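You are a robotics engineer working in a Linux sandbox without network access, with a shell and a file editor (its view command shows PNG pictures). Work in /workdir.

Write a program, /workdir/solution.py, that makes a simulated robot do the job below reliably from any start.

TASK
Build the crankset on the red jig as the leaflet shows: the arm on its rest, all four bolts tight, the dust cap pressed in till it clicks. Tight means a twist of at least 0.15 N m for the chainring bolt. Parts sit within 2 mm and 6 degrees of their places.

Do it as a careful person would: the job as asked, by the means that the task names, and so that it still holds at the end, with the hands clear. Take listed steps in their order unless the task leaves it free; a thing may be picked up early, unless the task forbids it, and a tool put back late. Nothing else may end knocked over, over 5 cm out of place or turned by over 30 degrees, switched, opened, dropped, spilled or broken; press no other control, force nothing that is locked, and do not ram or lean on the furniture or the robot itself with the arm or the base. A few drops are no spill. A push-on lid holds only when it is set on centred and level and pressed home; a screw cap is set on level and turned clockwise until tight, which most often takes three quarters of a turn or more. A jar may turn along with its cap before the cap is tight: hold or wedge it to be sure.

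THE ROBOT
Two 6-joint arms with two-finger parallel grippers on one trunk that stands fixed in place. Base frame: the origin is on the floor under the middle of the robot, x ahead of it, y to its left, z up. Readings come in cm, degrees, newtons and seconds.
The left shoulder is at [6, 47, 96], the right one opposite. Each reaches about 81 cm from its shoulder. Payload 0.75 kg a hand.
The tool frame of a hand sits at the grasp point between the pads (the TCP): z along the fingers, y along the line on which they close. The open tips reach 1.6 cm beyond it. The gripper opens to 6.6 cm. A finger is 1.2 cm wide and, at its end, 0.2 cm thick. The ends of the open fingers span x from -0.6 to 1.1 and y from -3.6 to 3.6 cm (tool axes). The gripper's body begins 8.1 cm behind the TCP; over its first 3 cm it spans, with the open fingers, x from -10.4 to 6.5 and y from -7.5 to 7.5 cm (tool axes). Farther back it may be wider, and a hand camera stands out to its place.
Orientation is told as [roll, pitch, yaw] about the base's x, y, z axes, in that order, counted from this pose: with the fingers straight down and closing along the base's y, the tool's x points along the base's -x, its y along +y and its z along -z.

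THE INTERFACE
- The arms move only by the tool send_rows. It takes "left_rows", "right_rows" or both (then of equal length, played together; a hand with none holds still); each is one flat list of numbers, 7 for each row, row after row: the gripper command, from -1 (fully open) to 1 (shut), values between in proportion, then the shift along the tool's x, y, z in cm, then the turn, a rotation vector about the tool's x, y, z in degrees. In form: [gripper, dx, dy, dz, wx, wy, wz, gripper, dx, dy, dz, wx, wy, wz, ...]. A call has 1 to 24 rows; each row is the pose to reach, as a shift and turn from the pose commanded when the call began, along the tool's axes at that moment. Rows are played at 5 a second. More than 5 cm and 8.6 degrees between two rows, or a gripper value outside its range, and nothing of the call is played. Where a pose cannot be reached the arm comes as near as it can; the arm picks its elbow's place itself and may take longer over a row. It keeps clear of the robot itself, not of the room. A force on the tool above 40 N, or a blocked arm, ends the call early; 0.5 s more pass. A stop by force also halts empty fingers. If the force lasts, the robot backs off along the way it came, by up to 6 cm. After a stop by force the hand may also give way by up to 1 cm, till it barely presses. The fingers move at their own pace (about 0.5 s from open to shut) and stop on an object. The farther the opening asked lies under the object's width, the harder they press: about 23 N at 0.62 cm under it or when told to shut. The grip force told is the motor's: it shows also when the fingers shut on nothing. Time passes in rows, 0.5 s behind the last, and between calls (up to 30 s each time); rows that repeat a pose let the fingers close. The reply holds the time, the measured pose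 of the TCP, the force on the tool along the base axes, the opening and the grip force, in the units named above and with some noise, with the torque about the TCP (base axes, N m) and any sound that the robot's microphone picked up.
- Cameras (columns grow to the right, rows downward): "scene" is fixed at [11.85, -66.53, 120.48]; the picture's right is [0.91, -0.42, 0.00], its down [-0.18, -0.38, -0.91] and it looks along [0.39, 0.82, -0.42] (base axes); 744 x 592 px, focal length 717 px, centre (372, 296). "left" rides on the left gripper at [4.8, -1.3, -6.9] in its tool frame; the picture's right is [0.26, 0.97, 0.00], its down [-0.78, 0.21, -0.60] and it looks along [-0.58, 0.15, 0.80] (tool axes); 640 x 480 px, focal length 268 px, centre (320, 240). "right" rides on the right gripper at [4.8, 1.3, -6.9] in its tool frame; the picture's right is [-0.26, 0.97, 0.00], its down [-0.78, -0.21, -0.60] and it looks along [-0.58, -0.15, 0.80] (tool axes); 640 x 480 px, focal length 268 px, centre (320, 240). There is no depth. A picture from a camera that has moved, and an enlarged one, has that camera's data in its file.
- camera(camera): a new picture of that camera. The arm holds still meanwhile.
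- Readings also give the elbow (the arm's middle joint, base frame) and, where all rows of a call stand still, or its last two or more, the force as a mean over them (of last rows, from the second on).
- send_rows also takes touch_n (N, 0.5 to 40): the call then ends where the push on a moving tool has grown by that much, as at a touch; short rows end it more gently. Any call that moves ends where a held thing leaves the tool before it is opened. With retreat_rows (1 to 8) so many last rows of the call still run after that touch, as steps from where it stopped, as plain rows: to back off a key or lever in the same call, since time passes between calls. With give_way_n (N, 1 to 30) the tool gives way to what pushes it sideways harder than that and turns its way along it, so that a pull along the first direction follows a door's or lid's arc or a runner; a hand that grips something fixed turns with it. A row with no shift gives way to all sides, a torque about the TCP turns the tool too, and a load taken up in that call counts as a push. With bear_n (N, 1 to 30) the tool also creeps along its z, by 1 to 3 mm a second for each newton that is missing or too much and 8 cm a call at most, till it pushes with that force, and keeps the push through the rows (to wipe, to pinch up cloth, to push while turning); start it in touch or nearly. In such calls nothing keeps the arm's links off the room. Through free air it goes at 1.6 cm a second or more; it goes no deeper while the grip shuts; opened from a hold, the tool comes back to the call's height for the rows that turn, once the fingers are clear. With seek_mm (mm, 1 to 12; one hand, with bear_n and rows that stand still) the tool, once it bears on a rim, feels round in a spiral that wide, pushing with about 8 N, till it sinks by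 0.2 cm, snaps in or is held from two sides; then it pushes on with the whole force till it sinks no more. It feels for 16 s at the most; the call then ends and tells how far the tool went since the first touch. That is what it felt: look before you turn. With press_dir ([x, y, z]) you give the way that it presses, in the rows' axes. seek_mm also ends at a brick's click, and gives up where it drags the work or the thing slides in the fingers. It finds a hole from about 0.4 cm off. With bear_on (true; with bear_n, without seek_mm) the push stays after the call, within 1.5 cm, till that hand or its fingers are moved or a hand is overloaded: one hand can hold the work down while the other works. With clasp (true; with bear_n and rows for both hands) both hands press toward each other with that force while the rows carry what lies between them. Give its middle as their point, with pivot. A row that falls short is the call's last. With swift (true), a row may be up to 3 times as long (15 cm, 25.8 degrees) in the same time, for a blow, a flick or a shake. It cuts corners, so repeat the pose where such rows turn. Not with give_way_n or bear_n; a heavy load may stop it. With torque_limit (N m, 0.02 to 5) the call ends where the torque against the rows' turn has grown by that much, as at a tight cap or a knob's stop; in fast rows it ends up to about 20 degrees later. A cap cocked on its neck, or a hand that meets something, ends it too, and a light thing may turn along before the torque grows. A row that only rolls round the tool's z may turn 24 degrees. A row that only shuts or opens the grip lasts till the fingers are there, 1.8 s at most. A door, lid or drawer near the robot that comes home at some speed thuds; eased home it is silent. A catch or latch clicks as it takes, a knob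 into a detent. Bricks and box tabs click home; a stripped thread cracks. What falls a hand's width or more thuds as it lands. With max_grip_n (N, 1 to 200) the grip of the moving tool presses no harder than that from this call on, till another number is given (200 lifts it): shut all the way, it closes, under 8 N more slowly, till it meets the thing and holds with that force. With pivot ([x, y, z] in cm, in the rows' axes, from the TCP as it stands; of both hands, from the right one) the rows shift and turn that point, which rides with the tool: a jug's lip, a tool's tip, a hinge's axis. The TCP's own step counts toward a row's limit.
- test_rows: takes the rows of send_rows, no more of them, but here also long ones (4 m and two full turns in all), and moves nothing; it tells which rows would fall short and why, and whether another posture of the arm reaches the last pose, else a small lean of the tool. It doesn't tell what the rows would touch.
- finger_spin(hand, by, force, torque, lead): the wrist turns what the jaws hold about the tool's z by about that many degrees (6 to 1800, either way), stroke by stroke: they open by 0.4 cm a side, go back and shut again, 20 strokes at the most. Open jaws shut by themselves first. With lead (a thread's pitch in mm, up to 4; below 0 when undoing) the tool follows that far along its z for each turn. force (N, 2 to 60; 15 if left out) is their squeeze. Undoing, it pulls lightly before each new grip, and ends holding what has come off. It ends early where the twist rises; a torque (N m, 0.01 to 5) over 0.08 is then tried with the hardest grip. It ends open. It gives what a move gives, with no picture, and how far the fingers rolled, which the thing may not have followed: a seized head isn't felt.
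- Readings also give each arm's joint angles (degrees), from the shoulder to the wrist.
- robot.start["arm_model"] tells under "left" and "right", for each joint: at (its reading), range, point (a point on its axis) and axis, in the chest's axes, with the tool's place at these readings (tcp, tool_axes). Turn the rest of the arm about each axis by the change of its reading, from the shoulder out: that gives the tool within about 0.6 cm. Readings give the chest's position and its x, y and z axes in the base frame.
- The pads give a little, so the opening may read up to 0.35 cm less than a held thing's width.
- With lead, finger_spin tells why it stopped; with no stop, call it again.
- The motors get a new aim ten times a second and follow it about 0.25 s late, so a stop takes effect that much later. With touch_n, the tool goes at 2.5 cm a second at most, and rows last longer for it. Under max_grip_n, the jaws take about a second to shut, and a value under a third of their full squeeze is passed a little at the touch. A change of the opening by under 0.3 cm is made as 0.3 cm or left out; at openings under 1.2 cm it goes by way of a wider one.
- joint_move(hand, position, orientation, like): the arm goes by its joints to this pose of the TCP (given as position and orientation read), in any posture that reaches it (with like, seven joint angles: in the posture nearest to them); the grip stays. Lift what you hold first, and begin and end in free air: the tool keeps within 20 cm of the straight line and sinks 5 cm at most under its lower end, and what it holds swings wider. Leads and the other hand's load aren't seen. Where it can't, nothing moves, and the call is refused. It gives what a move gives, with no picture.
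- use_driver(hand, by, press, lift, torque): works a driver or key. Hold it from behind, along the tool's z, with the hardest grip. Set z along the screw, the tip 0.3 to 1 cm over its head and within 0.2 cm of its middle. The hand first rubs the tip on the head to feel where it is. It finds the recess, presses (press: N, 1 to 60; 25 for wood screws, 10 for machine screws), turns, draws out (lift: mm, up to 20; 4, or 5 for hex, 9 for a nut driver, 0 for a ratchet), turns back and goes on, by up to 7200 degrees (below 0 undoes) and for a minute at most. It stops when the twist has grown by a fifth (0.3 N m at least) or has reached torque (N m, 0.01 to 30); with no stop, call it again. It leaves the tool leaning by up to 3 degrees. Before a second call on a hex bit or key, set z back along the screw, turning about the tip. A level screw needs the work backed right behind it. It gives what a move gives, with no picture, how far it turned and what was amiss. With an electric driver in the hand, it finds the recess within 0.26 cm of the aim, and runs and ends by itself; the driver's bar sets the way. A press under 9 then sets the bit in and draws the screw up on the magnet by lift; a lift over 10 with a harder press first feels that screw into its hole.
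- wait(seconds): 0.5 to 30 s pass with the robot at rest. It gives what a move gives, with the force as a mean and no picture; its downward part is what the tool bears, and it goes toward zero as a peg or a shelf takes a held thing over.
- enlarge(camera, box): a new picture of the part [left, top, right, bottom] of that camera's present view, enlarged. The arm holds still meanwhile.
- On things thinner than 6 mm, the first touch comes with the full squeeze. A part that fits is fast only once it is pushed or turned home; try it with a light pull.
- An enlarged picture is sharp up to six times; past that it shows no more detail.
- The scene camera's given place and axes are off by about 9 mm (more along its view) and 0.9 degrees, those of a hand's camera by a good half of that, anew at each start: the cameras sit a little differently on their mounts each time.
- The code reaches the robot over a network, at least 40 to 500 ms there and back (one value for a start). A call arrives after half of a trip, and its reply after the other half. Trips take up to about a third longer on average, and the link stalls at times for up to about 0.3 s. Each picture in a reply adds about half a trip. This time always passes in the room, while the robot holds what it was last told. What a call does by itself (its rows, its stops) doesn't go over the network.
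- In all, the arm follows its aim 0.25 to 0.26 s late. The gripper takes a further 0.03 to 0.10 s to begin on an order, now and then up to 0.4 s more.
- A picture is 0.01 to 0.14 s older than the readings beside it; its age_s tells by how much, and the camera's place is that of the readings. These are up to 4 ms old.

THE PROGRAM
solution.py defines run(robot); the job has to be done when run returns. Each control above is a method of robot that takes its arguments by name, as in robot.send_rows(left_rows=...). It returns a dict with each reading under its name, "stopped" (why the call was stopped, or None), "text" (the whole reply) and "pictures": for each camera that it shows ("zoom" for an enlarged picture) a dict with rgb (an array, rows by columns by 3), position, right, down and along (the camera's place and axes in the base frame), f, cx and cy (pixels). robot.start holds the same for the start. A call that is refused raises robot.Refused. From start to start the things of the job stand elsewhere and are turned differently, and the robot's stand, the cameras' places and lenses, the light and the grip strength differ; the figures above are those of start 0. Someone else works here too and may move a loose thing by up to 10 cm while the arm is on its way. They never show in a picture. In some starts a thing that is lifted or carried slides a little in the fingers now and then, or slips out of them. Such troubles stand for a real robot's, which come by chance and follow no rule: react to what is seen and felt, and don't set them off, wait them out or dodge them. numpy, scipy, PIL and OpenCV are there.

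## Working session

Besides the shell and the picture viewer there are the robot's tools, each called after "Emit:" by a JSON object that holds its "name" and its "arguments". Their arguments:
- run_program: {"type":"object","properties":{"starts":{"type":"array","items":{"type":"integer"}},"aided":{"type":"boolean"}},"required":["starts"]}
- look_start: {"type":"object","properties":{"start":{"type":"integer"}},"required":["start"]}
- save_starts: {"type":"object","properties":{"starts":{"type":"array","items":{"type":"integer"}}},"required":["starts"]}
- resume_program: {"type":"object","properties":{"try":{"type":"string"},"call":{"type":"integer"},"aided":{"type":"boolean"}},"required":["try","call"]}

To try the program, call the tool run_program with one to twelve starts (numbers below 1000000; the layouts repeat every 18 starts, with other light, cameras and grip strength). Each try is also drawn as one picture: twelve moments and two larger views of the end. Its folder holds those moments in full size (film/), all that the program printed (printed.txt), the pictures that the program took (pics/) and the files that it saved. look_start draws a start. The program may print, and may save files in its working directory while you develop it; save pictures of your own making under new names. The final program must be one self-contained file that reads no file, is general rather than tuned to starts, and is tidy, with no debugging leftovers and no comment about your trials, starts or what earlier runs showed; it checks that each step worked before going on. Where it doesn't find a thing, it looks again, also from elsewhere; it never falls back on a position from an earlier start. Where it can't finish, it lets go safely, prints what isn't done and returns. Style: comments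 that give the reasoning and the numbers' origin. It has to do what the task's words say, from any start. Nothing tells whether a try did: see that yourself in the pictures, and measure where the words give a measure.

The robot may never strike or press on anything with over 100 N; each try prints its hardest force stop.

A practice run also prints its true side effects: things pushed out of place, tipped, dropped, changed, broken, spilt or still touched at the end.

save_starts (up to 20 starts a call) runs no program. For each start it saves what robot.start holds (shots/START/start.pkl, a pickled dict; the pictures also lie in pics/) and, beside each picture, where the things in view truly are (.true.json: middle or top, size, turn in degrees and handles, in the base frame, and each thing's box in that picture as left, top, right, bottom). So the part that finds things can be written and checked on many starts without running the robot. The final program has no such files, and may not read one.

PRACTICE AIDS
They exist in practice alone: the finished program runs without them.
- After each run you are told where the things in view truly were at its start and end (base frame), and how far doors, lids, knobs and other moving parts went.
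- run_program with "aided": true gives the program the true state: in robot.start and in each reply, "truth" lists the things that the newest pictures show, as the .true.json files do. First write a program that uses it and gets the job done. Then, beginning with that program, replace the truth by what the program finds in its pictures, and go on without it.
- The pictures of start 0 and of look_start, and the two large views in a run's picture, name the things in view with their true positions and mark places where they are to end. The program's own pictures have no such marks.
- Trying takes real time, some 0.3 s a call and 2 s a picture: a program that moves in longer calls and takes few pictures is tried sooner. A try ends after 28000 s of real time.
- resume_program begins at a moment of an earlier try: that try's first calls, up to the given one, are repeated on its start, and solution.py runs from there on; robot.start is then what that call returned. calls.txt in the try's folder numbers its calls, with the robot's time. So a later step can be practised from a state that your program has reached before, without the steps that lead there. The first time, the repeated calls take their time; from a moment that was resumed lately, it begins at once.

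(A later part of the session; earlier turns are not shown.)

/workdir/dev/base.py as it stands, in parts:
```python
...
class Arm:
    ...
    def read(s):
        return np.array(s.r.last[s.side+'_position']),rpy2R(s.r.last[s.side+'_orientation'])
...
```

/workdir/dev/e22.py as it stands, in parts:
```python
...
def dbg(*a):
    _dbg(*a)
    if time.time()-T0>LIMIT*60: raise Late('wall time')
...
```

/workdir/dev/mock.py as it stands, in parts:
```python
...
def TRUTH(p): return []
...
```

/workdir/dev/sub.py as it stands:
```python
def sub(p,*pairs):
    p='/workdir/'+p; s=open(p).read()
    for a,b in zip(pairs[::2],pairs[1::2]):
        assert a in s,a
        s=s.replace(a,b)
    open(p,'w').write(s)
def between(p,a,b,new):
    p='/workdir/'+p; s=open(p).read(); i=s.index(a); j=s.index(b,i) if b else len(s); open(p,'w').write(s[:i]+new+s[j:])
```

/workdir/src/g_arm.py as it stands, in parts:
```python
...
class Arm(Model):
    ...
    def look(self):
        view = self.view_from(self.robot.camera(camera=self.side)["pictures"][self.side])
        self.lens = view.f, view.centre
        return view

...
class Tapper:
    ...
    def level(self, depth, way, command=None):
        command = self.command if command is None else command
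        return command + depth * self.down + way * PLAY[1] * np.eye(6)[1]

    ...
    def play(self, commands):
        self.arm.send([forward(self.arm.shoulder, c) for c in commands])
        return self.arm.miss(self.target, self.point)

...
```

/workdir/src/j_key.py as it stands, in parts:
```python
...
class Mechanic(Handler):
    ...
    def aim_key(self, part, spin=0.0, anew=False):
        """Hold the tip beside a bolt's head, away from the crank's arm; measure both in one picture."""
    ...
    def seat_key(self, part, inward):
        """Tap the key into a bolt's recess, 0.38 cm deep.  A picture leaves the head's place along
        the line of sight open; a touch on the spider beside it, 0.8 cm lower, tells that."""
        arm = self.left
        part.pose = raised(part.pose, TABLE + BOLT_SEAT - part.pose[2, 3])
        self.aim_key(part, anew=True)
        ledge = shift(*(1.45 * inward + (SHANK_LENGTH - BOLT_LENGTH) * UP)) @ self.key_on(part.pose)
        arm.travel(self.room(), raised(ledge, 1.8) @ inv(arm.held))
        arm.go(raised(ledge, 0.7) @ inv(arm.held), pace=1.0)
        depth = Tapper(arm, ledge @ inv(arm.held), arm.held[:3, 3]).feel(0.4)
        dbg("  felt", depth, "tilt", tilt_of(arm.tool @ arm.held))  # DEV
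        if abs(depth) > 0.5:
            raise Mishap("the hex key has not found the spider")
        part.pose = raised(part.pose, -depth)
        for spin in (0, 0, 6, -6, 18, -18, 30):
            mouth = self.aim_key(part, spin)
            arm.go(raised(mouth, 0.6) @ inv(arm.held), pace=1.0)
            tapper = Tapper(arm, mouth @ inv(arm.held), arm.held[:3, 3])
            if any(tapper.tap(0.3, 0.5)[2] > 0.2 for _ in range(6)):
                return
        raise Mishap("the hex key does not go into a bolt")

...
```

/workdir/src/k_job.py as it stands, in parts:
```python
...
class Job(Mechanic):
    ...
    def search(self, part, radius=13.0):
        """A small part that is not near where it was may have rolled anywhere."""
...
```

```bash
cd /workdir; sed -n 200,229p src/i_handle.py; grep -n "def look_at_load" -A36 src/i_handle.py; ls runs/039_start66; grep -a "tip \|load\|felt" runs/039_start66/printed.txt | sed -n '/felt/,$p' | tail -40 | cut -c1-130
```

```text
        grasp, _ = self.plan(arm, part, goal)
        arm.travel(self.room(), raised(part.pose @ grasp, 3.5), opening=kind.width + GAP)
        found = self.sight(arm, part, 1.2)
        if found.share < GOOD_SHARE:
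            part.lost = True
            raise Mishap(f"the {kind.name} is not where it was")
        part.pose = raised(found.pose, part.pose[2, 3] - found.pose[2, 3])
        grasp, goal = self.plan(arm, part, goal)
        target = found.pose @ grasp
        arm.go(raised(target, 3.0), raised(target, 1.5), target, pace=2.5)
        miss = arm.settle(target, (0.2, kind.depth_tolerance))
        if kind in (SPACER, BOLT):  # pinched at its top edge it would squirt out; too low does no harm
            arm.sink(np.clip(0.13 - miss[2], 0.05, 0.4))
        arm.grip(0)
        dbg("  gripped", miss, "width", arm.width, arm.reply[arm.side + "_grip_force"])  # DEV
        if not self.holds(arm, kind):
            raise Mishap(f"the {kind.name} is not in the fingers")
        held = inv(arm.tool) @ found.pose
        arm.load, arm.held = part, shift(0, (inv(grasp) - held)[1, 3], 0) @ held
        arm.go(raised(target, 1.0), raised(target, 2.2), pace=1.2, free=False)
        return goal

    def let_go(self, arm):
        """Open the fingers and rise clear."""
        part, start = arm.load, arm.tool
        part.pose, arm.load = start @ arm.held, None
        arm.grip(part.kind.width + GAP)
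        arm.go(raised(start, 1.2), raised(start, 3.0), pace=1.5, free=False)

    def view_of_load(self, arm, *more):
176:    def look_at_load(self, arm, view):
177-        """Fit the part in the fingers; it may have slid along the pads and swung between them."""
178-        kind, pads = arm.load.kind, inv(arm.held) @ PADS
179-        spin, best = 0.01 if kind.round else 1.0, None
180-        for slide, swing in ((0.1, 2), (0.4, 9)):
181-            rock = 7 if kind is SPACER else 0.3 + 0.3 * swing  # a spacer is held along two lines
182-            found = find(view, about(kind.shape, pads), view.tool @ PADS,
183-                         (slide, 0.03 + 0.2 * slide, slide, rock, swing, spin), count=400 + 100 * swing)
184-            dbg("  load", found.share, to_steps(inv(view.tool @ PADS) @ found.pose))  # DEV
185-            if best is None or found.share > best.share + 0.08:
186-                best = found
187-            if best.share > 0.65:
188-                break
189-        arm.held = inv(view.tool) @ best.pose @ inv(pads)
190-        show("load", view, (kind.shape, view.tool @ arm.held))  # DEV
191-
192-    def holds(self, arm, kind):
193-        """The pads give a little, and a bolt's head has flats."""
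194-        return -0.45 < arm.width - kind.width < 0.25
195-
196-    def pick(self, arm, part, goal):
197-        """Take a part so that it can be set at `goal`; gives the goal as the grasp needs it turned."""
198-        kind = part.kind
199-        self.use(arm)
200-        grasp, _ = self.plan(arm, part, goal)
201-        arm.travel(self.room(), raised(part.pose @ grasp, 3.5), opening=kind.width + GAP)
202-        found = self.sight(arm, part, 1.2)
203-        if found.share < GOOD_SHARE:
204-            part.lost = True
205-            raise Mishap(f"the {kind.name} is not where it was")
206-        part.pose = raised(found.pose, part.pose[2, 3] - found.pose[2, 3])
207-        grasp, goal = self.plan(arm, part, goal)
208-        target = found.pose @ grasp
209-        arm.go(raised(target, 3.0), raised(target, 1.5), target, pace=2.5)
210-        miss = arm.settle(target, (0.2, kind.depth_tolerance))
211-        if kind in (SPACER, BOLT):  # pinched at its top edge it would squirt out; too low does no harm
212-            arm.sink(np.clip(0.13 - miss[2], 0.05, 0.4))
calls.txt
ck00_0.pkl
ck01_21.pkl
ck02_41.pkl
ck03_46.pkl
ck04_70.pkl
ck05_97.pkl
ck06_126.pkl
ck07_164.pkl
ck08_193.pkl
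ck09_208.pkl
ck10_238.pkl
ck11_265.pkl
ck12_292.pkl
ck13_322.pkl
ck14_339.pkl
ck15_370.pkl
ck16_403.pkl
ck17_435.pkl
ck18_465.pkl
ck19_488.pkl
ck20_516.pkl
ck21_548.pkl
ck22_576.pkl
ck23_600.pkl
ck24_606.pkl
ck25_616.pkl
ck26_712.pkl
ck27_770.pkl
ck28_801.pkl
ck29_831.pkl
ck30_842.pkl
ck31_871.pkl
ck32_897.pkl
ck33_908.pkl
dbg.txt
film
film.png
log.pk
notes.pkl
pics
printed.txt
solution.py
v0021_cross.jpg
v0023_over.jpg
v0024_speck.jpg
v0025_speck.jpg
v0026_speck.jpg
v0027_speck.jpg
v0028_speck.jpg
v0029_speck.jpg
v0030_speck.jpg
v0032_over.jpg
v0033_speck.jpg
v0034_speck.jpg
v0035_speck.jpg
v0036_speck.jpg
v0037_speck.jpg
v0038_speck.jpg
v0039_speck.jpg
v0041_over.jpg
v0044_large.jpg
v0046_large.jpg
v0070_jig.jpg
v0073_sight.jpg
v0080_load.jpg
v0086_sight.jpg
v0093_load.jpg
v0093_mark.jpg
v0097_sight.jpg
v0100_sight.jpg
v0107_load.jpg
v0113_sight.jpg
v0120_load.jpg
v0120_mark.jpg
v0126_sight.jpg
v0129_sight.jpg
v0136_load.jpg
v0142_sight.jpg
v0149_load.jpg
v0149_mark.jpg
v0156_load.jpg
v0156_mark.jpg
v0164_sight.jpg
v0167_sight.jpg
v0173_load.jpg
v0180_sight.jpg
v0189_load.jpg
v0189_mark.jpg
v0193_sight.jpg
v0195_sight.jpg
v0201_load.jpg
v0201_mark.jpg
v0208_sight.jpg
v0211_sight.jpg
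v0220_load.jpg
v0226_sight.jpg
v0231_load.jpg
v0231_mark.jpg
v0238_sight.jpg
v0241_sight.jpg
v0248_load.jpg
v0254_sight.jpg
v0260_load.jpg
v0260_mark.jpg
v0265_sight.jpg
v0268_sight.jpg
v0275_load.jpg
v0281_sight.jpg
v0287_load.jpg
v0287_mark.jpg
v0292_sight.jpg
v0295_sight.jpg
v0302_load.jpg
v0308_sight.jpg
v0314_load.jpg
v0314_mark.jpg
v0322_sight.jpg
v0324_sight.jpg
v0332_load.jpg
v0332_mark.jpg
v0339_sight.jpg
v0342_sight.jpg
v0350_load.jpg
v0357_sight.jpg
v0365_load.jpg
v0365_mark.jpg
v0370_sight.jpg
v0373_sight.jpg
v0381_load.jpg
v0387_sight.jpg
v0395_load.jpg
v0395_mark.jpg
v0403_sight.jpg
v0405_head.jpg
v0435_head.jpg
v0438_sight.jpg
v0443_load.jpg
v0449_sight.jpg
v0458_load.jpg
v0458_mark.jpg
v0465_sight.jpg
v0467_head.jpg
v0488_head.jpg
v0491_sight.jpg
v0497_load.jpg
v0503_sight.jpg
v0510_load.jpg
v0510_mark.jpg
v0516_sight.jpg
v0518_head.jpg
v0548_head.jpg
v0551_sight.jpg
v0557_load.jpg
v0563_sight.jpg
v0570_load.jpg
v0570_mark.jpg
v0576_sight.jpg
v0578_head.jpg
v0600_head.jpg
v0609_key.jpg
v0611_key.jpg
v0619_load.jpg
v0620_aim.jpg
v0626_aim.jpg
v0635_aim.jpg
v0644_aim.jpg
v0653_aim.jpg
v0662_aim.jpg
v0671_aim.jpg
v0680_aim.jpg
v0690_jig.jpg
v0692_load.jpg
v0696_jig.jpg
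v0698_load.jpg
v0702_jig.jpg
v0704_load.jpg
v0708_jig.jpg
v0711_load.jpg
v0715_jig.jpg
v0718_load.jpg
v0719_aim.jpg
v0726_jig.jpg
v0728_load.jpg
v0729_aim.jpg
v0735_aim.jpg
v0747_out.jpg
v0749_load.jpg
v0753_jig.jpg
v0756_load.jpg
v0760_jig.jpg
v0762_load.jpg
v0766_jig.jpg
v0769_load.jpg
v0773_jig.jpg
v0775_load.jpg
v0779_jig.jpg
v0782_load.jpg
v0786_jig.jpg
v0788_load.jpg
v0792_jig.jpg
v0794_load.jpg
v0798_jig.jpg
v0800_load.jpg
v0804_jig.jpg
v0806_load.jpg
v0810_jig.jpg
v0812_load.jpg
v0816_jig.jpg
v0818_load.jpg
v0822_jig.jpg
v0824_load.jpg
v0828_jig.jpg
v0830_load.jpg
v0834_jig.jpg
v0836_load.jpg
v0842_key.jpg
v0846_holder.jpg
v0848_tip.jpg
v0851_tip.jpg
v0856_tip.jpg
v0861_tip.jpg
v0871_tip.jpg
v0876_sight.jpg
v0882_load.jpg
v0888_sight.jpg
v0893_load.jpg
v0893_mark.jpg
v0897_sight.jpg
v0899_sight.jpg
v0908_sight.jpg
```

```bash
cd /workdir; python3 - <<'E'
exec(open('dev/sub.py').read())
sub('src/j_key.py',"""        for spin in (0, 0, 6, -6, 18, -18, 30):
            mouth = self.aim_key(part, spin)
""","""        for attempt, spin in enumerate((0, 0, 6, -6, 18, -18, 30)):
            mouth = self.aim_key(part, spin, anew=attempt > 0)  # a miss may swing the key in the fingers
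""")
E
(timeout 150 python3 dev/mock.py 038_start62 33 2>&1 | tail -4 | cut -c1-200) & (J=0,0 timeout 150 python3 dev/mock.py 034_start9 23 2>&1 | tail -4 | cut -c1-200) ; wait; grep -n "# DEV" src/*.py | grep -v "dbg(\|show(" | cut -c1-160; cat dev/main.py | head -60
```

```text
[0 0] == pushing the jig back
end 119 107.10000000000046
[79 117] == dust cap
[92 134] == pressing the dust cap in
[102 146] == pushing the jig back
end 103 149.9
src/g_arm.py:186:            self.robot.notes.append(("go", self.side, before, wanted, self.q, way, backward(self.shoulder, self.aim), self.reply["time"], self.
src/k_job.py:480:        self.sight(arm, part, 0.5)  # DEV
import traceback
KINDS=[f for k in(NUT,SPACER,BOLT,CAP,SMALL_RING,LARGE_RING,CRANK,KEY) for f in k.forms]
class Pk(pickle.Pickler):
    def persistent_id(s,o):
        if isinstance(o,Kind): return ('k',KINDS.index(o))
        if isinstance(o,Log): return ('r',0)
        if isinstance(o,dict) and 'left_position' in o: return ('y',0)
        for c in (Job,Arm,Part):
            if o is c: return ('c',c.__name__)
class Un(pickle.Unpickler):
    def persistent_load(s,p): return KINDS[p[1]] if p[0]=='k' else ROBOT if p[0]=='r' else ROBOT.start if p[0]=='y' else globals()[p[1]]
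def run(robot):
    robot=Log(robot); first=0
    try:
        job=Job(robot)
        if RESUME: job,first=Un(open(RESUME,'rb')).load()
        steps=job.steps(); i=first
        try:
            for i in ORDER(job,steps,first):
                Pk(open('ck%02d_%d.pkl'%(i,robot.n),'wb')).dump((job,i)); dbg('==',i,steps[i][0]); robot.save()
                try: job.persist(*steps[i][2:])
                except Mishap as e:
                    if steps[i][1]: raise
                    print('SKIP',steps[i][0],e); dbg('SKIP',e)
            print('DONE')
        except Mishap as e: print('GIVE UP at',steps[i][0],e); dbg('GIVE UP',e)
        job.withdraw(); dbg('END')
    except Exception: print(traceback.format_exc()[-900:])
    finally: robot.save()
def ORDER(job,steps,first): return range(first,len(steps))
RESUME=None
```

```bash
cd /workdir; cat src/k_job.py
```

```text
# ---------------------------------------------------------------------------------------------
# The job, in the leaflet's order.
# ---------------------------------------------------------------------------------------------

TRIES = 7
THREAD_PITCH = 0.125
THREAD_START = 0.26  # a bolt drops this far into its nut before the thread takes it
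THREAD_LENGTH = NUT_TOP - THREAD_START - BOLT_SEAT
CAP_SEAT = CRANK_SEAT + HUB_TOP - PLUG_LENGTH
STROKE_OPENING = BOLT.width + 0.7
STROKE_GRIP = (SHANK_LENGTH + 0.15) * UP  # low on the head, since the fingers creep up as they turn
STROKE_PRESS = 0.2  # they also press down, or they would lift the nut out of its pocket

JIG_SHIFT = 4.2  # nothing may end over 5 cm out of place
# Pulled by the near post on the rest's side, the jig trails straight toward the left shoulder.
JIG = Kind("jig", jig_shape, 2 * POST_RADIUS, 360, JIG_BLOCKS[:1], lambda h: (HOLES[3] + 2.3 * UP, 1))
# From the plate's size and the crankset's place: where friction acts on it, and how widely.
JIG_MIDDLE, JIG_SPREAD = np.array([5.0, 0, 0]), 8.0

# Where loose parts may lie, and from where to look for them, in the crank board's frame.
LOOSE_ZONE = np.array([(-11, -2, 0, 36, 17.5, 0, 0, 0)])
STATIONS = ([("right", x, y) for x, y in ((-10, -10), (10, -10), (-26, -9), (13, 4), (-22, 7))]
            + [("left", x, y) for x, y in ((-26, -10), (-38, -6), (-24, 7))])


class Job(Mechanic):
    def __init__(self, robot):
        super().__init__(robot)
        self.jig = self.jig_home = self.hole_angles = None
        self.upset = False  # whether the last thing tried went wrong

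    def steps(self):
        """(what, whether later steps depend on it, method, arguments)."""
        def four(text, step, vital=True):
            return [(f"{text} {i + 1}", vital, step, i) for i in range(4)]

        bolts = zip(four("bolt", self.fit_bolt), four("running down bolt", self.run_down))
        return ([("finding the jig and the crank board", True, self.get_bearings),
                 ("finding the sleeve nuts and the dust cap", True, self.survey),
                 ("finding the chainrings", True, self.find_rings),
                 ("drawing the jig within reach", False, self.draw_jig_near)]
                + four("sleeve nut", self.fit_nut)
                + [("small chainring", True, self.fit_plate, SMALL_RING, POST_TOP)]
                + four("spacer", self.fit_spacer)
                + [("large chainring", True, self.fit_plate, LARGE_RING, LARGE_RING_SEAT),
                   ("crank", True, self.fit_plate, CRANK, CRANK_SEAT)]
                + [step for pair in bolts for step in pair]
                + [("taking the hex key", False, self.take_key),
                   ("handing the hex key over", False, self.key_to_left)]
                + four("tightening bolt", self.tighten, False)
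                + [("handing the hex key back", False, self.key_to_right),
                   ("putting the hex key away", False, self.return_key),
                   ("dust cap", True, self.fit_cap), ("pressing the dust cap in", False, self.press_cap),
                   ("pushing the jig back", False, self.push_jig_back)])

    def of_kind(self, kind):
        return [part for part in self.parts if part.kind.upright is kind]

    def hole(self, i, level):
        """The i-th post, farthest first, at a height over the table; x points outward."""
        return self.jig @ turn(2, self.hole_angles[i]) @ shift(5.2, 0, level)

    def place_jig(self, pose):
        """Enter the jig where it is seen, with all that is on it."""
        pose = flat(*pose[:2, 3], TABLE, yaw_of(pose))
        for part in self.parts:
            if part.fitted:
                part.pose = pose @ inv(self.jig) @ part.pose
        self.jig = pose
        self.furnish("jig", pose, JIG_BLOCKS)

    def find_jig(self):
        """The jig stands loose, and may have been pushed.  Tells whether it was seen."""
        view = self.look_from(self.left, apply(self.jig, (4, 0, 3)), 14)
        if self.of_kind(CRANK)[0].fitted:
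            guess = raised(self.jig, CRANK_SEAT)
            found = find(view, crank_shape, guess, (0.7, 0.7, 0.1, 0.2, 0.2, 3), count=1500)
            if found.share < 0.35:
                found = match(view, CRANK, guess, 5)
        else:
            found = find_slab(view, redness, jig_shape, PLATE, PLATE_TOP, self.jig, 1.5, 0.1)
        show("jig", view, (crank_shape if self.of_kind(CRANK)[0].fitted else jig_shape, found.pose))  # DEV
        dbg("  jig", found.share, to_steps(inv(self.jig) @ found.pose))  # DEV
        seen = found.share > 0.3 and abs(wrap(yaw_of(found.pose) - yaw_of(self.jig))) < 30
        if seen:
            self.place_jig(found.pose)
        return seen

    def get_bearings(self):
        left, right = self.arms
        for arm in self.arms:
            arm.anchor()
        if self.jig is None:
            self.place_jig(self.learn_arm(left, redness, jig_shape, PLATE, PLATE_TOP, JIG_BLOCKS,
                                          JIG_SIGHTS))
            self.jig_home = self.jig
        self.hole_angles = sorted(HOLE_ANGLES, key=lambda a: -norm(apply(self.jig, polar(5.2, a)) - left.base))
        board = self.learn_arm(right, woodness, board_shape, BOARD, BOARD_TOP, BOARD_BLOCKS,
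                               BOARD_SIGHTS)
        self.furnish("board", board, BOARD_BLOCKS)
        # Each arm's own frame may be a cm off; the jig, seen by both, brings them together.
        end = np.array([14.0, 0.0, PLATE_TOP])
        view = self.look_from(right, apply(self.jig, end), 24)
        found = find_slab(view, redness, jig_shape, PLATE, PLATE_TOP, self.jig, 1.2, 0.1)
        gap = (apply(self.jig, end) - apply(found.pose, end)) * (1, 1, 0) * (found.share > 0.25)
        show("cross", view, (jig_shape, found.pose))  # DEV
        dbg("  cross", found.share, apply(self.jig, end) - apply(found.pose, end), yaw_of(self.jig) - yaw_of(found.pose))  # DEV
        right.base, self.board = right.base + gap, shift(*gap) @ board
        self.furnish("board", self.board, BOARD_BLOCKS)
        self.parts = [Part(kind, self.board @ place) for kind, places in
                      ((SPACER, SPACER_PEGS), (BOLT, BOLT_CUPS), (CRANK, [CRANK_STAND]))
                      for place in places]

    def sweep(self):
        """Views of all the ground where loose parts may lie, then the same from two other sides."""
        for swing in (0, 45, -45):
            for side, x, y in STATIONS:
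                try:
                    view = self.look_from(getattr(self, side), apply(self.board, (x, y, 0)), 17, swing)
                except Unreachable:
                    continue
                show("over", view)  # DEV
                self.map_table(view)
                yield view

    def survey(self):
        def missing():
            return [kind for kind, count in ((NUT, 4), (CAP, 1)) if len(self.of_kind(kind)) < count]

        zone = placed(self.board, LOOSE_ZONE)[0]
        for i, view in enumerate(self.sweep()):
            for part in self.small_parts(view, missing(), zone) if missing() else ():
                if part.kind.upright in missing():
                    self.parts.append(part)
                if not missing():
                    break
            if i >= 2 and not missing():  # the first three views also show where the table is bare
                break
        if missing():
            raise Unreachable(f"a {missing()[0].name} is nowhere to be seen")
        self.parts.sort(key=lambda part: norm(part.pose[:3, 3] - self.left.base))

    def search(self, part, radius=13.0):
        """A small part that is not near where it was may have rolled anywhere."""
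        try:
            super().search(part, radius)
        except Unreachable:
            zone = placed(self.board, LOOSE_ZONE)[0] + (0, 0, 0, 0, 0, 10, 0, 0)
            for view in self.sweep() if part.kind.small else ():
                for found in self.small_parts(view, [part.kind.upright], zone):
                    part.kind, part.pose, part.lost = found.kind, found.pose, False
                    return
            raise

    def find_rings(self):
        """Their board lies beyond the jig's left end, the small ring first."""
        small = Part(SMALL_RING, self.jig @ shift(-20, -3, RING_STAND))
        self.search(small, 11)
        large = Part(LARGE_RING, shift(*polar(-RING_SPACING, yaw_of(self.jig))) @ small.pose)
        self.search(large, 9)
        x, y, _ = small.pose[:3, 3] - large.pose[:3, 3]
        middle = (small.pose[:2, 3] + large.pose[:2, 3]) / 2
        self.furnish("rings", flat(*middle, TABLE, np.degrees(np.arctan2(y, x))),
                     RING_BOARD_BLOCKS)
        self.parts += [small, large]

    def draw_jig_near(self):
        """The hex key has to stand upright, and so nearly do fingers that turn a bolt beside the
        crank's arm.  Where the farthest bolt is too far for that, the jig is drawn toward the
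        shoulder, or as the ring board lets it; if it can be helped, so little that it may stay."""
        arm, far = self.left, apply(self.jig_home, polar(5.2, self.hole_angles[0]))
        if arm.reach(far) < KEY_REACH[0]:
            return
        way = JIG_SHIFT if arm.reach(far) - JIG_SHIFT < KEY_REACH[-1] else arm.reach(far) - KEY_REACH[0]
        moves = polar(-way, arm.bearing(far) + np.arange(0, 61, 5))
        gaps = clearance(self.furniture["rings"], np.c_[PLATE, np.ones(4), np.zeros(4)],
                         [shift(*move) @ self.jig_home for move in moves])
        move = moves[np.argmax(gaps.clip(None, 0.8))]
        goal = shift(*move) @ self.jig_home
        if norm((goal - self.jig)[:2, 3]) < 0.7:
            return
        swept = widened(np.vstack([placed(shift(*(-back * move)) @ goal, JIG.blocks)
                                   for back in (0, 0.3, 0.6)]), 1.0)
        if way > JIG_SHIFT:
            self.shelve_crank(raised(goal, CRANK_SEAT), swept)
        self.clear_away(swept)
        self.use(arm)
        # The joints' friction reads as some 30 N on a long arm, so the hand leans to shorten it.
        tools = self.jig @ JIG.grasps
        cost = (self.grasp_costs(arm, Part(JIG, self.jig), self.jig)
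                + ((norm(wrist_of(tools) - arm.base, axis=-1) - 48).clip(0) / 3) ** 2)
        if not np.isfinite(cost.min()):
            raise Unreachable("the jig's post cannot be reached")
        target = tools[np.unravel_index(np.argmin(cost), cost.shape)]
        dbg("  post", np.array(np.unravel_index(np.argmin(cost), cost.shape)) * (10, 5), cost.min(), norm(wrist_of(target) - arm.base))  # DEV
        arm.travel(self.room(), raised(target, 3.5), opening=JIG.width + 1.4)
        arm.go(raised(target, 1.5), target, pace=2)
        arm.settle(target, (0.2, 0.2))
        arm.grip(0)
        if not self.holds(arm, JIG):
            raise Mishap("the jig's post is not in the fingers")
        held = inv(arm.tool) @ self.jig
        try:
            arm.drag((goal - self.jig)[:3, 3])
        finally:
            self.place_jig(arm.tool @ held)
        arm.grip(JIG.width + 1.4)
        arm.go(raised(arm.tool, 3.5), free=False)
        self.find_jig()
        dbg("  drawn", to_steps(inv(self.jig_home) @ self.jig), to_steps(inv(self.jig_home) @ goal))  # DEV

    def shelve_crank(self, goal, swept):
        """A jig that is drawn far covers the only ground where the crank can change hands.  So
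        the left hand gets the crank first, and lays it down to the side."""
        crank = self.of_kind(CRANK)[0]
        if crank.lost:
            self.search(crank)
        if crank.pose[2, 3] > TABLE + 1:
            self.bring_in_reach(crank, goal)
        if clearance(swept, underside(CRANK.blocks), crank.pose) < 0:
            self.map_table(self.look_from(self.left, apply(self.jig_home, (-28, -15, 0)), 20))
            there = self.grasp_costs(self.left, crank, goal)
            cost, arm, spot = self.best_detour(crank, there, [self.left], swept)
            dbg("  shelve", cost, spot[:3, 3], yaw_of(spot))  # DEV
            if not np.isfinite(cost):
                raise Unreachable("the crank cannot be laid aside")
            self.move(arm, crank, spot)

    def push_jig_back(self):
        """The loaded jig takes some 20 N, and the soft waist gives only 7 N sideways.  So it is
        walked: a push near one end takes two thirds of that, and may come from the shoulder."""
        def astray():
            marks = np.array([(0, 0, 0), (*PLATE.mean(0), 0)])
            gaps = norm(apply(self.jig, marks) - apply(self.jig_home, marks), axis=1)
            return gaps.max() > JIG_SHIFT + 0.4

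        for _ in range(8):
            if astray() and not self.find_jig():
                raise Unreachable("the crankset is not seen on the jig")
            if not astray() or place_of(inv(self.jig) @ self.jig_home)[1] < 1:
                break
            # Between these turns its corners stay clear of the ring board.
            turned = wrap(yaw_of(self.jig) - yaw_of(self.jig_home))
            self.swing_jig((-17 if turned > -7 else 5) - turned)
        if astray():
            raise Unreachable("the jig is not back in its place")

    def swing_jig(self, angle):
        """Clockwise by the large ring's left rim, which hides the plate's side there; the other way
        with shut fingers on that side.  The jig's middle of weight goes the way of the push."""
        arm, by_rim = self.left, angle < 0
        if by_rim:
            tools = raised(self.jig, LARGE_RING_SEAT) @ LARGE_RING.grasps[90 // HEADING_STEP]
            before, opening = raised(tools, 1.5), LARGE_RING.width + GAP
        else:
            tools = self.jig @ np.array([grasp_at(np.array([12, PLATE[0, 1] - 0.6, 0.3]), heading, lean)
                                         for heading in range(45, 91, 5) for lean in LEANS])
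            before, opening = shift(*(-1.4 * self.jig[:3, 1])) @ tools, 0.0
        middle, point = apply(self.jig, JIG_MIDDLE), apply(tools[0], TIP)
        home = (self.jig_home - self.jig)[:3, 3]
        push = polar(1, arm.bearing(point)) + home / norm(home)
        push /= norm(push)
        far = np.radians(angle) * JIG_SPREAD ** 2 / np.cross(point - middle, push)[2]

        def motion(share):
            return shift(*(middle + share * far * push)) @ turn(2, share * angle) @ shift(*-middle)

        ends, balls = motion(1) @ tools, hand_balls(opening)
        cost = (np.maximum(arm.strain(before), arm.strain(ends))
                + ((norm(wrist_of(ends) - arm.base, axis=-1) - 50).clip(0) / 3) ** 2
                + 10 * (0.3 - clearance(self.room(), balls[balls[:, 3] > 1.5], tools)).clip(0))
        best, way = np.argmin(cost), apply(motion(1), point) - point
        if not np.isfinite(cost[best]):
            raise Unreachable("the jig cannot be reached")
        dbg("  push", angle, divmod(best, len(LEANS)), cost[best], arm.joints_for(tools[best]), arm.joints_for(ends[best]), norm(wrist_of(ends[best]) - arm.base), push, way)  # DEV
        arm.travel(self.room(), raised(before[best], 2.5), opening=opening)
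        arm.go(before[best], pace=1.5)
        arm.go(tools[best], pace=1.0, free=False)
        if by_rim:
            arm.settle(tools[best], (0.25, 0.1))
            arm.grip(0)
            if not self.holds(arm, LARGE_RING):
                raise Mishap("the large chainring's rim is not in the fingers")
        try:
            arm.shove(push, way, angle)
        finally:
            self.place_jig(motion(-arm.miss(tools[best], TIP)[:3] @ way / (way @ way)) @ self.jig)
        arm.grip(opening)
        back = shift(*(before - tools)[best, :3, 3]) @ arm.tool
        arm.go(back, raised(back, 3), pace=1.5, free=False)
        dbg("  swung", to_steps(inv(self.jig_home) @ self.jig))  # DEV

    def fit_part(self, part, goal, entry, landmark, place, drop=0.15, **options):
        """Fetch a part, put it in its place, and look that it is there.  It drops the last bit,
        since fingers that press on a ring outside the posts would tip it off the nuts."""
        arm, goal = self.left, self.fetch(part, goal)
        tapper = self.insert(arm, goal, entry, landmark, place, **options)
        if entry - drop > 0.45:
            depth = tapper.play([tapper.level(d, 1) for d in np.linspace(0.5, entry - drop, 3)])[2]
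            dbg("  seat", depth, entry)  # DEV
        self.let_go(arm)
        part.pose = goal
        found = self.sight(arm, part, 0.4)
        if found.share < 0.3:  # its neighbours hide some of it
            part.lost = True
            raise Mishap(f"the {part.kind.name} has not stayed in its place")
        if found.share > GOOD_SHARE and norm(found.pose[:3, 3] - goal[:3, 3]) > 0.3 + 0.3 * (part.kind is CAP):
            part.pose = found.pose
            raise Mishap(f"the {part.kind.name} is not seated")
        part.fitted = True

    def fit_nut(self, i):
        post = flat(*self.hole(i, POST_TOP)[:3, 3], yaw_of(self.jig))
        try:
            self.fit_part(self.of_kind(NUT)[i], post @ flat(0, 0, -FLANGE, 30), FLANGE, post_shape, post)
        except Unreachable as mishap:
            crank = self.of_kind(CRANK)[0]
            if crank.pose[2, 3] < TABLE + 1:
                raise
            self.bring_in_reach(crank, raised(self.jig, CRANK_SEAT))  # it has to leave its stand anyway
            if crank.pose[2, 3] > TABLE + 1:
                raise
            raise Mishap(f"{mishap}, but the crank is now out of the way") from mishap

    def fit_spacer(self, i):
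        self.fit_part(self.of_kind(SPACER)[i], self.hole(i, SPACER_SEAT), NUT_TOP - SPACER_SEAT,
                      lambda eye: barrel_shape(eye, SPACER_SEAT - NUT_SEAT), self.hole(i, NUT_SEAT),
                      drop=0.5)

    def fit_plate(self, kind, level):
        """A ring or the crank goes over all four nuts; the crank would hide them from the camera."""
        self.fit_part(self.of_kind(kind)[0], raised(self.jig, level), NUT_TOP - level,
                      stack_shape(level), self.jig, aside=(-2.2 * (kind is CRANK), 0, 0))

    def fit_bolt(self, i):
        """Once in, a bolt must not be lifted, as its nut would come along; so it feels its depth."""
        ledge = self.hole(i, 0)[:3, :3] @ (0.75, 0, SPIDER_TOP - NUT_TOP)
        self.fit_part(self.of_kind(BOLT)[i], self.hole(i, NUT_TOP - THREAD_START), THREAD_START,
                      lobe_shape(self.hole_angles[i]), self.hole(i, NUT_SEAT), ledge=ledge)

    def fit_cap(self):
        self.abandon_key()
        self.park(self.right)
        self.left.heard_click = False
        self.fit_part(self.of_kind(CAP)[0], raised(self.jig, CAP_SEAT + 0.3), 0.3, hub_shape,
                      raised(self.jig, CRANK_SEAT))

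    def best_stroke(self, room, seat):
        """Its cost, the lean, and the headings from which and to which the fingers turn a bolt.

        The hand's balls have a margin of some 0.25 cm, which may be used up beside the crank's arm.
        """
        tools = seat @ np.array([[grasp_at(STROKE_GRIP, h, lean) for lean in LEANS] for h in HEADINGS])
        lack = -clearance(room, hand_balls(STROKE_OPENING), tools)
        cost = (self.left.strain(tools, 1.0) + (LEANS / 30) ** 2
                + np.where(lack < 0.6, 25 * (lack - 0.1).clip(0), np.inf))
        options = []
        for span in (20, 30, 40, 50, 70, 100, 150):  # a swift row turns by 25 degrees at most
            worst = np.max([np.roll(cost, -k, 0) for k in range(span // HEADING_STEP + 1)], 0)
            i, j = np.unravel_index(np.argmin(worst), worst.shape)
            options.append((worst[i, j] + 150 / span, LEANS[j], HEADINGS[i] + span, HEADINGS[i]))
        dbg("  strokes", min(options))  # DEV
        return min(options)

    def run_down(self, i):
        """Turn a bolt with the fingers till it is seated, and as tight as they get it."""
        arm, part, seat = self.left, self.of_kind(BOLT)[i], self.hole(i, BOLT_SEAT)
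        cost, lean, first, last = self.best_stroke(self.room(part), seat)
        if not np.isfinite(cost):
            raise Unreachable("the fingers have no room to turn a bolt")
        span, opening = first - last, STROKE_OPENING

        def hand(heading, height=0.0):
            return raised(seat, height) @ grasp_at(STROKE_GRIP, heading, lean)

        def head():
            """The bolt's pose, seen from above; pictures put it some 0.1 cm too high."""
            arm.travel(self.room(), raised(hand(first - span / 2), 3.8), opening=opening)
            view = arm.zoom(ball(apply(seat, 1.7 * UP), 1.7))
            found = max((find(view, head_shape, raised(seat, z), (0.12, 0.12, 0.15, 0.1, 0.1, 0.01))
                         for z in (0.1, 0.45, 0.8)), key=lambda f: f.share)
            show("head", view, (head_shape, found.pose))  # DEV
            dbg("  head", found.share, to_steps(inv(seat) @ found.pose))  # DEV
            if found.share < GOOD_SHARE:
                raise Mishap("a bolt's head is not to be seen")
            return found.pose

        def strokes(heights):
            """The wrist trails the fingers by about a row, so it rests that long at either end.
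            A gentle grip (some 9 N) slips on a seated head without shoving the jig."""
            rows, forth = [], np.linspace(first, last, int(np.ceil(span / 25)) + 1)
            for height, lower in zip(heights, [*heights[1:], 0]):
                rows += [(h, height - STROKE_PRESS, 0.9) for h in (*forth[1:], last)]
                rows += [(h, lower + 0.05, opening) for h in (*forth[-2::-1], first)]
            aims, _ = arm.commands([hand(h, height) for h, height, _ in rows])
            arm.send(aims, [row[2] for row in rows], swift=True)

        def recess():
            view = arm.zoom(ball(apply(seat, BOLT_LENGTH * UP), 1.2))
            return yaw_of(self.see_head(view, seat, (0.0, 0.2, 0.4)))

        def twist(start, end):
            arm.send(arm.commands([hand(h, -STROKE_PRESS) for h in np.linspace(start, end, 6)])[0])

        def wring():
            """One slow stroke with the hardest grip; tells whether the bolt has stayed behind.

            The recess looks the same every 60 degrees, so it is judged after 40 at most.
            """
            middle = max(last, first - 40)
            arm.grip(0)
            before = recess()
            twist(first, middle)
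            seated = wrap(before - recess() - 20, 60) + 20 < 0.4 * (first - middle)
            dbg("  wring", seated, arm.width, arm.reply["left_grip_force"], np.dot(arm.reply["left_ft_torque"], arm.tool[:3, 2]), wrap(yaw_of(arm.tool) - yaw_of(hand(first))), TRUTH(seat[:3, 3]))  # DEV
            if seated and middle > last:
                twist(middle, max(last, first - 70))
            arm.grip(opening)
            arm.go(hand(first), free=False)
            return seated

        x, y, z = place_of(head())
        left = THREAD_LENGTH if z - seat[2, 3] > 0.7 else max(z - seat[2, 3] - 0.15, 0)
        seat = flat(x, y, seat[2, 3], yaw_of(seat))
        arm.go(raised(hand(first, left), 2.5), hand(first, left), pace=2.5)
        # Each stroke loses some 3 degrees, and up to half a turn passes before the thread takes.
        strokes(np.arange(left, -THREAD_PITCH / 2, -THREAD_PITCH * (span - 3) / 360).clip(0))
        for _ in range(10):
            if wring():
                break
            strokes([0] * (150 // span))
        arm.go(raised(arm.tool, 2.5), free=False)
        part.pose = head()
        if part.pose[2, 3] - seat[2, 3] > 0.3:
            raise Mishap("a bolt has not gone all the way down")
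        if norm(part.pose[:2, 3] - self.hole(i, 0)[:2, 3]) > 0.25:
            self.find_jig()
            part.pose = self.hole(i, part.pose[2, 3] - TABLE)

    def tighten(self, i):
        """The twist has to read twice what is asked, or a third more after a long turn: from where
        the fingers left a bolt, 40 degrees alone add more than is asked."""
        part, turned = self.of_kind(BOLT)[i], 0.0
        for _ in range(6):
            if self.has_key(self.left) and not self.tip_shows():
                self.key_to_right()
            if not self.has_key(self.left):
                self.key_to_left()
            self.seat_key(part, -self.hole(i, 0)[:3, 0])
            try:
                twist, angle = self.twist_key()
            finally:
                self.draw_key(part)
            part.pose, turned = part.pose @ turn(2, -angle), turned + angle
            dbg("  twisted", twist, turned)  # DEV
            if twist >= (0.2 if turned > 40 else TWIST):
                print(f"Bolt {i + 1} is tight: the wrist reads {twist:.2f} N m.")
                return
        raise Unreachable(f"a bolt has taken only {twist:.2f} N m")

    def press_cap(self):
        """Shut fingers press on the cap's middle, harder each time, till it clicks, and then once
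        more, since it may click before it is all the way home."""
        arm, part = self.left, self.of_kind(CAP)[0]
        grasp, _ = self.plan(arm, part, part.pose)
        arm.travel(self.room(), raised(part.pose @ grasp, 3.5), opening=CAP.width + GAP)
        found = self.sight(arm, part, 0.5)
        target = raised(found.pose @ grasp, CAP_HEIGHT - 0.68 + 0.1)
        arm.go(raised(target, 1.5), opening=0.0)
        for force in (10, 16, 22, 28):
            clicked = arm.heard_click
            arm.go(raised(target, 0.6), target, pace=1.0, free=False)
            arm.settle(target, (0.15, 0.2))
            arm.bear_down(force)
            dbg("  pressed", force, arm.miss(target, TIP), arm.heard_click)  # DEV
            if clicked and force > 10:
                break
        arm.go(raised(target, 3.0), free=False)
        arm.grip(CAP.width + GAP)
        self.sight(arm, part, 0.5)  # DEV
        if not arm.heard_click:
            raise Mishap("the dust cap has not clicked")

    def recover(self):
        """After a mishap: get the hands clear, and put down whatever they still hold."""
        for arm in self.arms:
            part = arm.load
            if part and not self.holds(arm, part.kind):
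                (x, y, _), arm.load = place_of(arm.tool @ arm.held), None
                if norm(part.pose[:2, 3] - (x, y)) > 2:  # else it has likely fallen back where it was
                    part.pose, part.lost = flat(x, y, part.pose[2, 3]), True
            if arm.load and part.kind is KEY:
                continue  # it has to go back into its holder
            if not arm.load:
                arm.grip(min(6.6, max(arm.opening, arm.width + 0.8, 2.0)))
            if arm.tool[2, 3] < TABLE + 20:
                arm.go(raised(arm.tool, 3.0), pace=1.5, free=False)
            arm.anchor()
            if arm.load and part.kind.small:
                spots, cost = self.spots(part, [arm])
                goals = spots[:, None] @ np.array([turn(2, a) for a in range(0, 360, 30)])
                cost = cost[:, None] + arm.strain(goals @ inv(arm.held))
                self.set_down(arm, goals[np.unravel_index(np.argmin(cost), cost.shape)])
            elif arm.load:
                self.set_down(arm, part.pose)

    def persist(self, step, *arguments):
        for attempt in range(TRIES):
            try:
                if self.upset:
                    at_jig = self.parts and norm((self.left.tool - self.jig)[:2, 3]) < 11
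                    self.recover()
                    if at_jig and not self.left.load:
                        self.find_jig()
                    self.upset = False
                return step(*arguments)
            except (Mishap, self.robot.Refused, ValueError, cv2.error) as mishap:
                self.upset = True  # the last two come of a picture in which nothing can be fitted
                dbg("MISHAP", mishap, "" if isinstance(mishap, Mishap) else traceback.format_exc()[-900:])  # DEV
                if isinstance(mishap, Unreachable) or attempt == TRIES - 1:
                    raise Unreachable(mishap) from mishap
                print(f"Trying again: {mishap}.")

    def withdraw(self):
        """Empty hands, away from the work."""
        for action in (self.key_to_right, self.return_key, self.abandon_key,
                       lambda: self.park(self.left), lambda: self.park(self.right)):
            try:
                self.persist(action)
            except Mishap as mishap:
                print(f"While withdrawing: {mishap}.")
```

```bash
cd /workdir; cat > src/0_head.py <<'E'
"""Builds the crankset on the red jig, in the leaflet's order: sleeve nuts, small chainring, spacers,
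large chainring, crank, four bolts (run down by the fingers, tightened with the hex key), dust cap.

The arms are soft and their readings err by more than the parts' play.  So each arm first learns its
own errors from pictures of a board of known size; a part in the fingers and the place where it has
to go are then measured in one picture; and the last millimetre is felt by light taps.  Each step
is checked, and after a mishap it is tried again from a fresh look.
"""

E
python3 - <<'E'
exec(open('dev/sub.py').read())
sub('src/k_job.py',"""            depth = tapper.play([tapper.level(d, 1) for d in np.linspace(0.5, entry - drop, 3)])[2]
            dbg("  seat", depth, entry)  # DEV
""","""            tapper.play([tapper.level(d, 1) for d in np.linspace(0.5, entry - drop, 3)])
""")
E
cat > dev/final.py <<'E'
import glob,ast,re,builtins
t=''.join(open(p).read() for p in sorted(glob.glob('/workdir/src/*.py')))
t=''.join(l for l in t.splitlines(True) if '# DEV' not in l)
open('/workdir/final.py','w').write(t)
tree=ast.parse(t); compile(t,'f','exec')
stores,loads,attrs_s,attrs_l=set(),set(),set(),set()
for n in ast.walk(tree):
    if isinstance(n,ast.Name): (loads if isinstance(n.ctx,ast.Load) else stores).add(n.id)
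    elif isinstance(n,(ast.FunctionDef,ast.ClassDef)): stores.add(n.name)
    elif isinstance(n,ast.arg): stores.add(n.arg)
    elif isinstance(n,ast.alias): stores.add(n.asname or n.name)
    elif isinstance(n,ast.ExceptHandler) and n.name: stores.add(n.name)
    elif isinstance(n,ast.Attribute): (attrs_l if isinstance(n.ctx,ast.Load) else attrs_s).add(n.attr)
print('undefined',loads-stores-set(dir(builtins)))
print('unused',stores-loads-attrs_l); print('unused attrs',attrs_s-attrs_l)
for f in ast.walk(tree):
    if isinstance(f,ast.FunctionDef):
        s={n.id for n in ast.walk(f) if isinstance(n,ast.Name) and isinstance(n.ctx,ast.Store)}|{a.arg for a in f.args.args}
        l={n.id for n in ast.walk(f) if isinstance(n,ast.Name) and isinstance(n.ctx,ast.Load)}
        if s-l-{'_','self'}: print('local',f.name,s-l-{'_','self'})
for i,l in enumerate(t.splitlines(),1):
    if re.search(r'dbg|show\(|TRUTH|truth|traceback|notes|trial|\bstarts?\b \d|earlier run|open\(|pickle',l) or len(l)>116: print(i,l[:130])
print(len(t.splitlines()),'lines')
E
python3 dev/final.py; grep -n "notes\|\.log\b" src/*.py | cut -c1-120
```

```text
undefined set()
unused {'run', '_', 'refusal'}
unused attrs set()
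local post_shape {'eye'}
local slab_guess {'count'}
2820 lines
src/g_arm.py:186:            self.robot.notes.append(("go", self.side, before, wanted, self.q, way, backward(self.should
```

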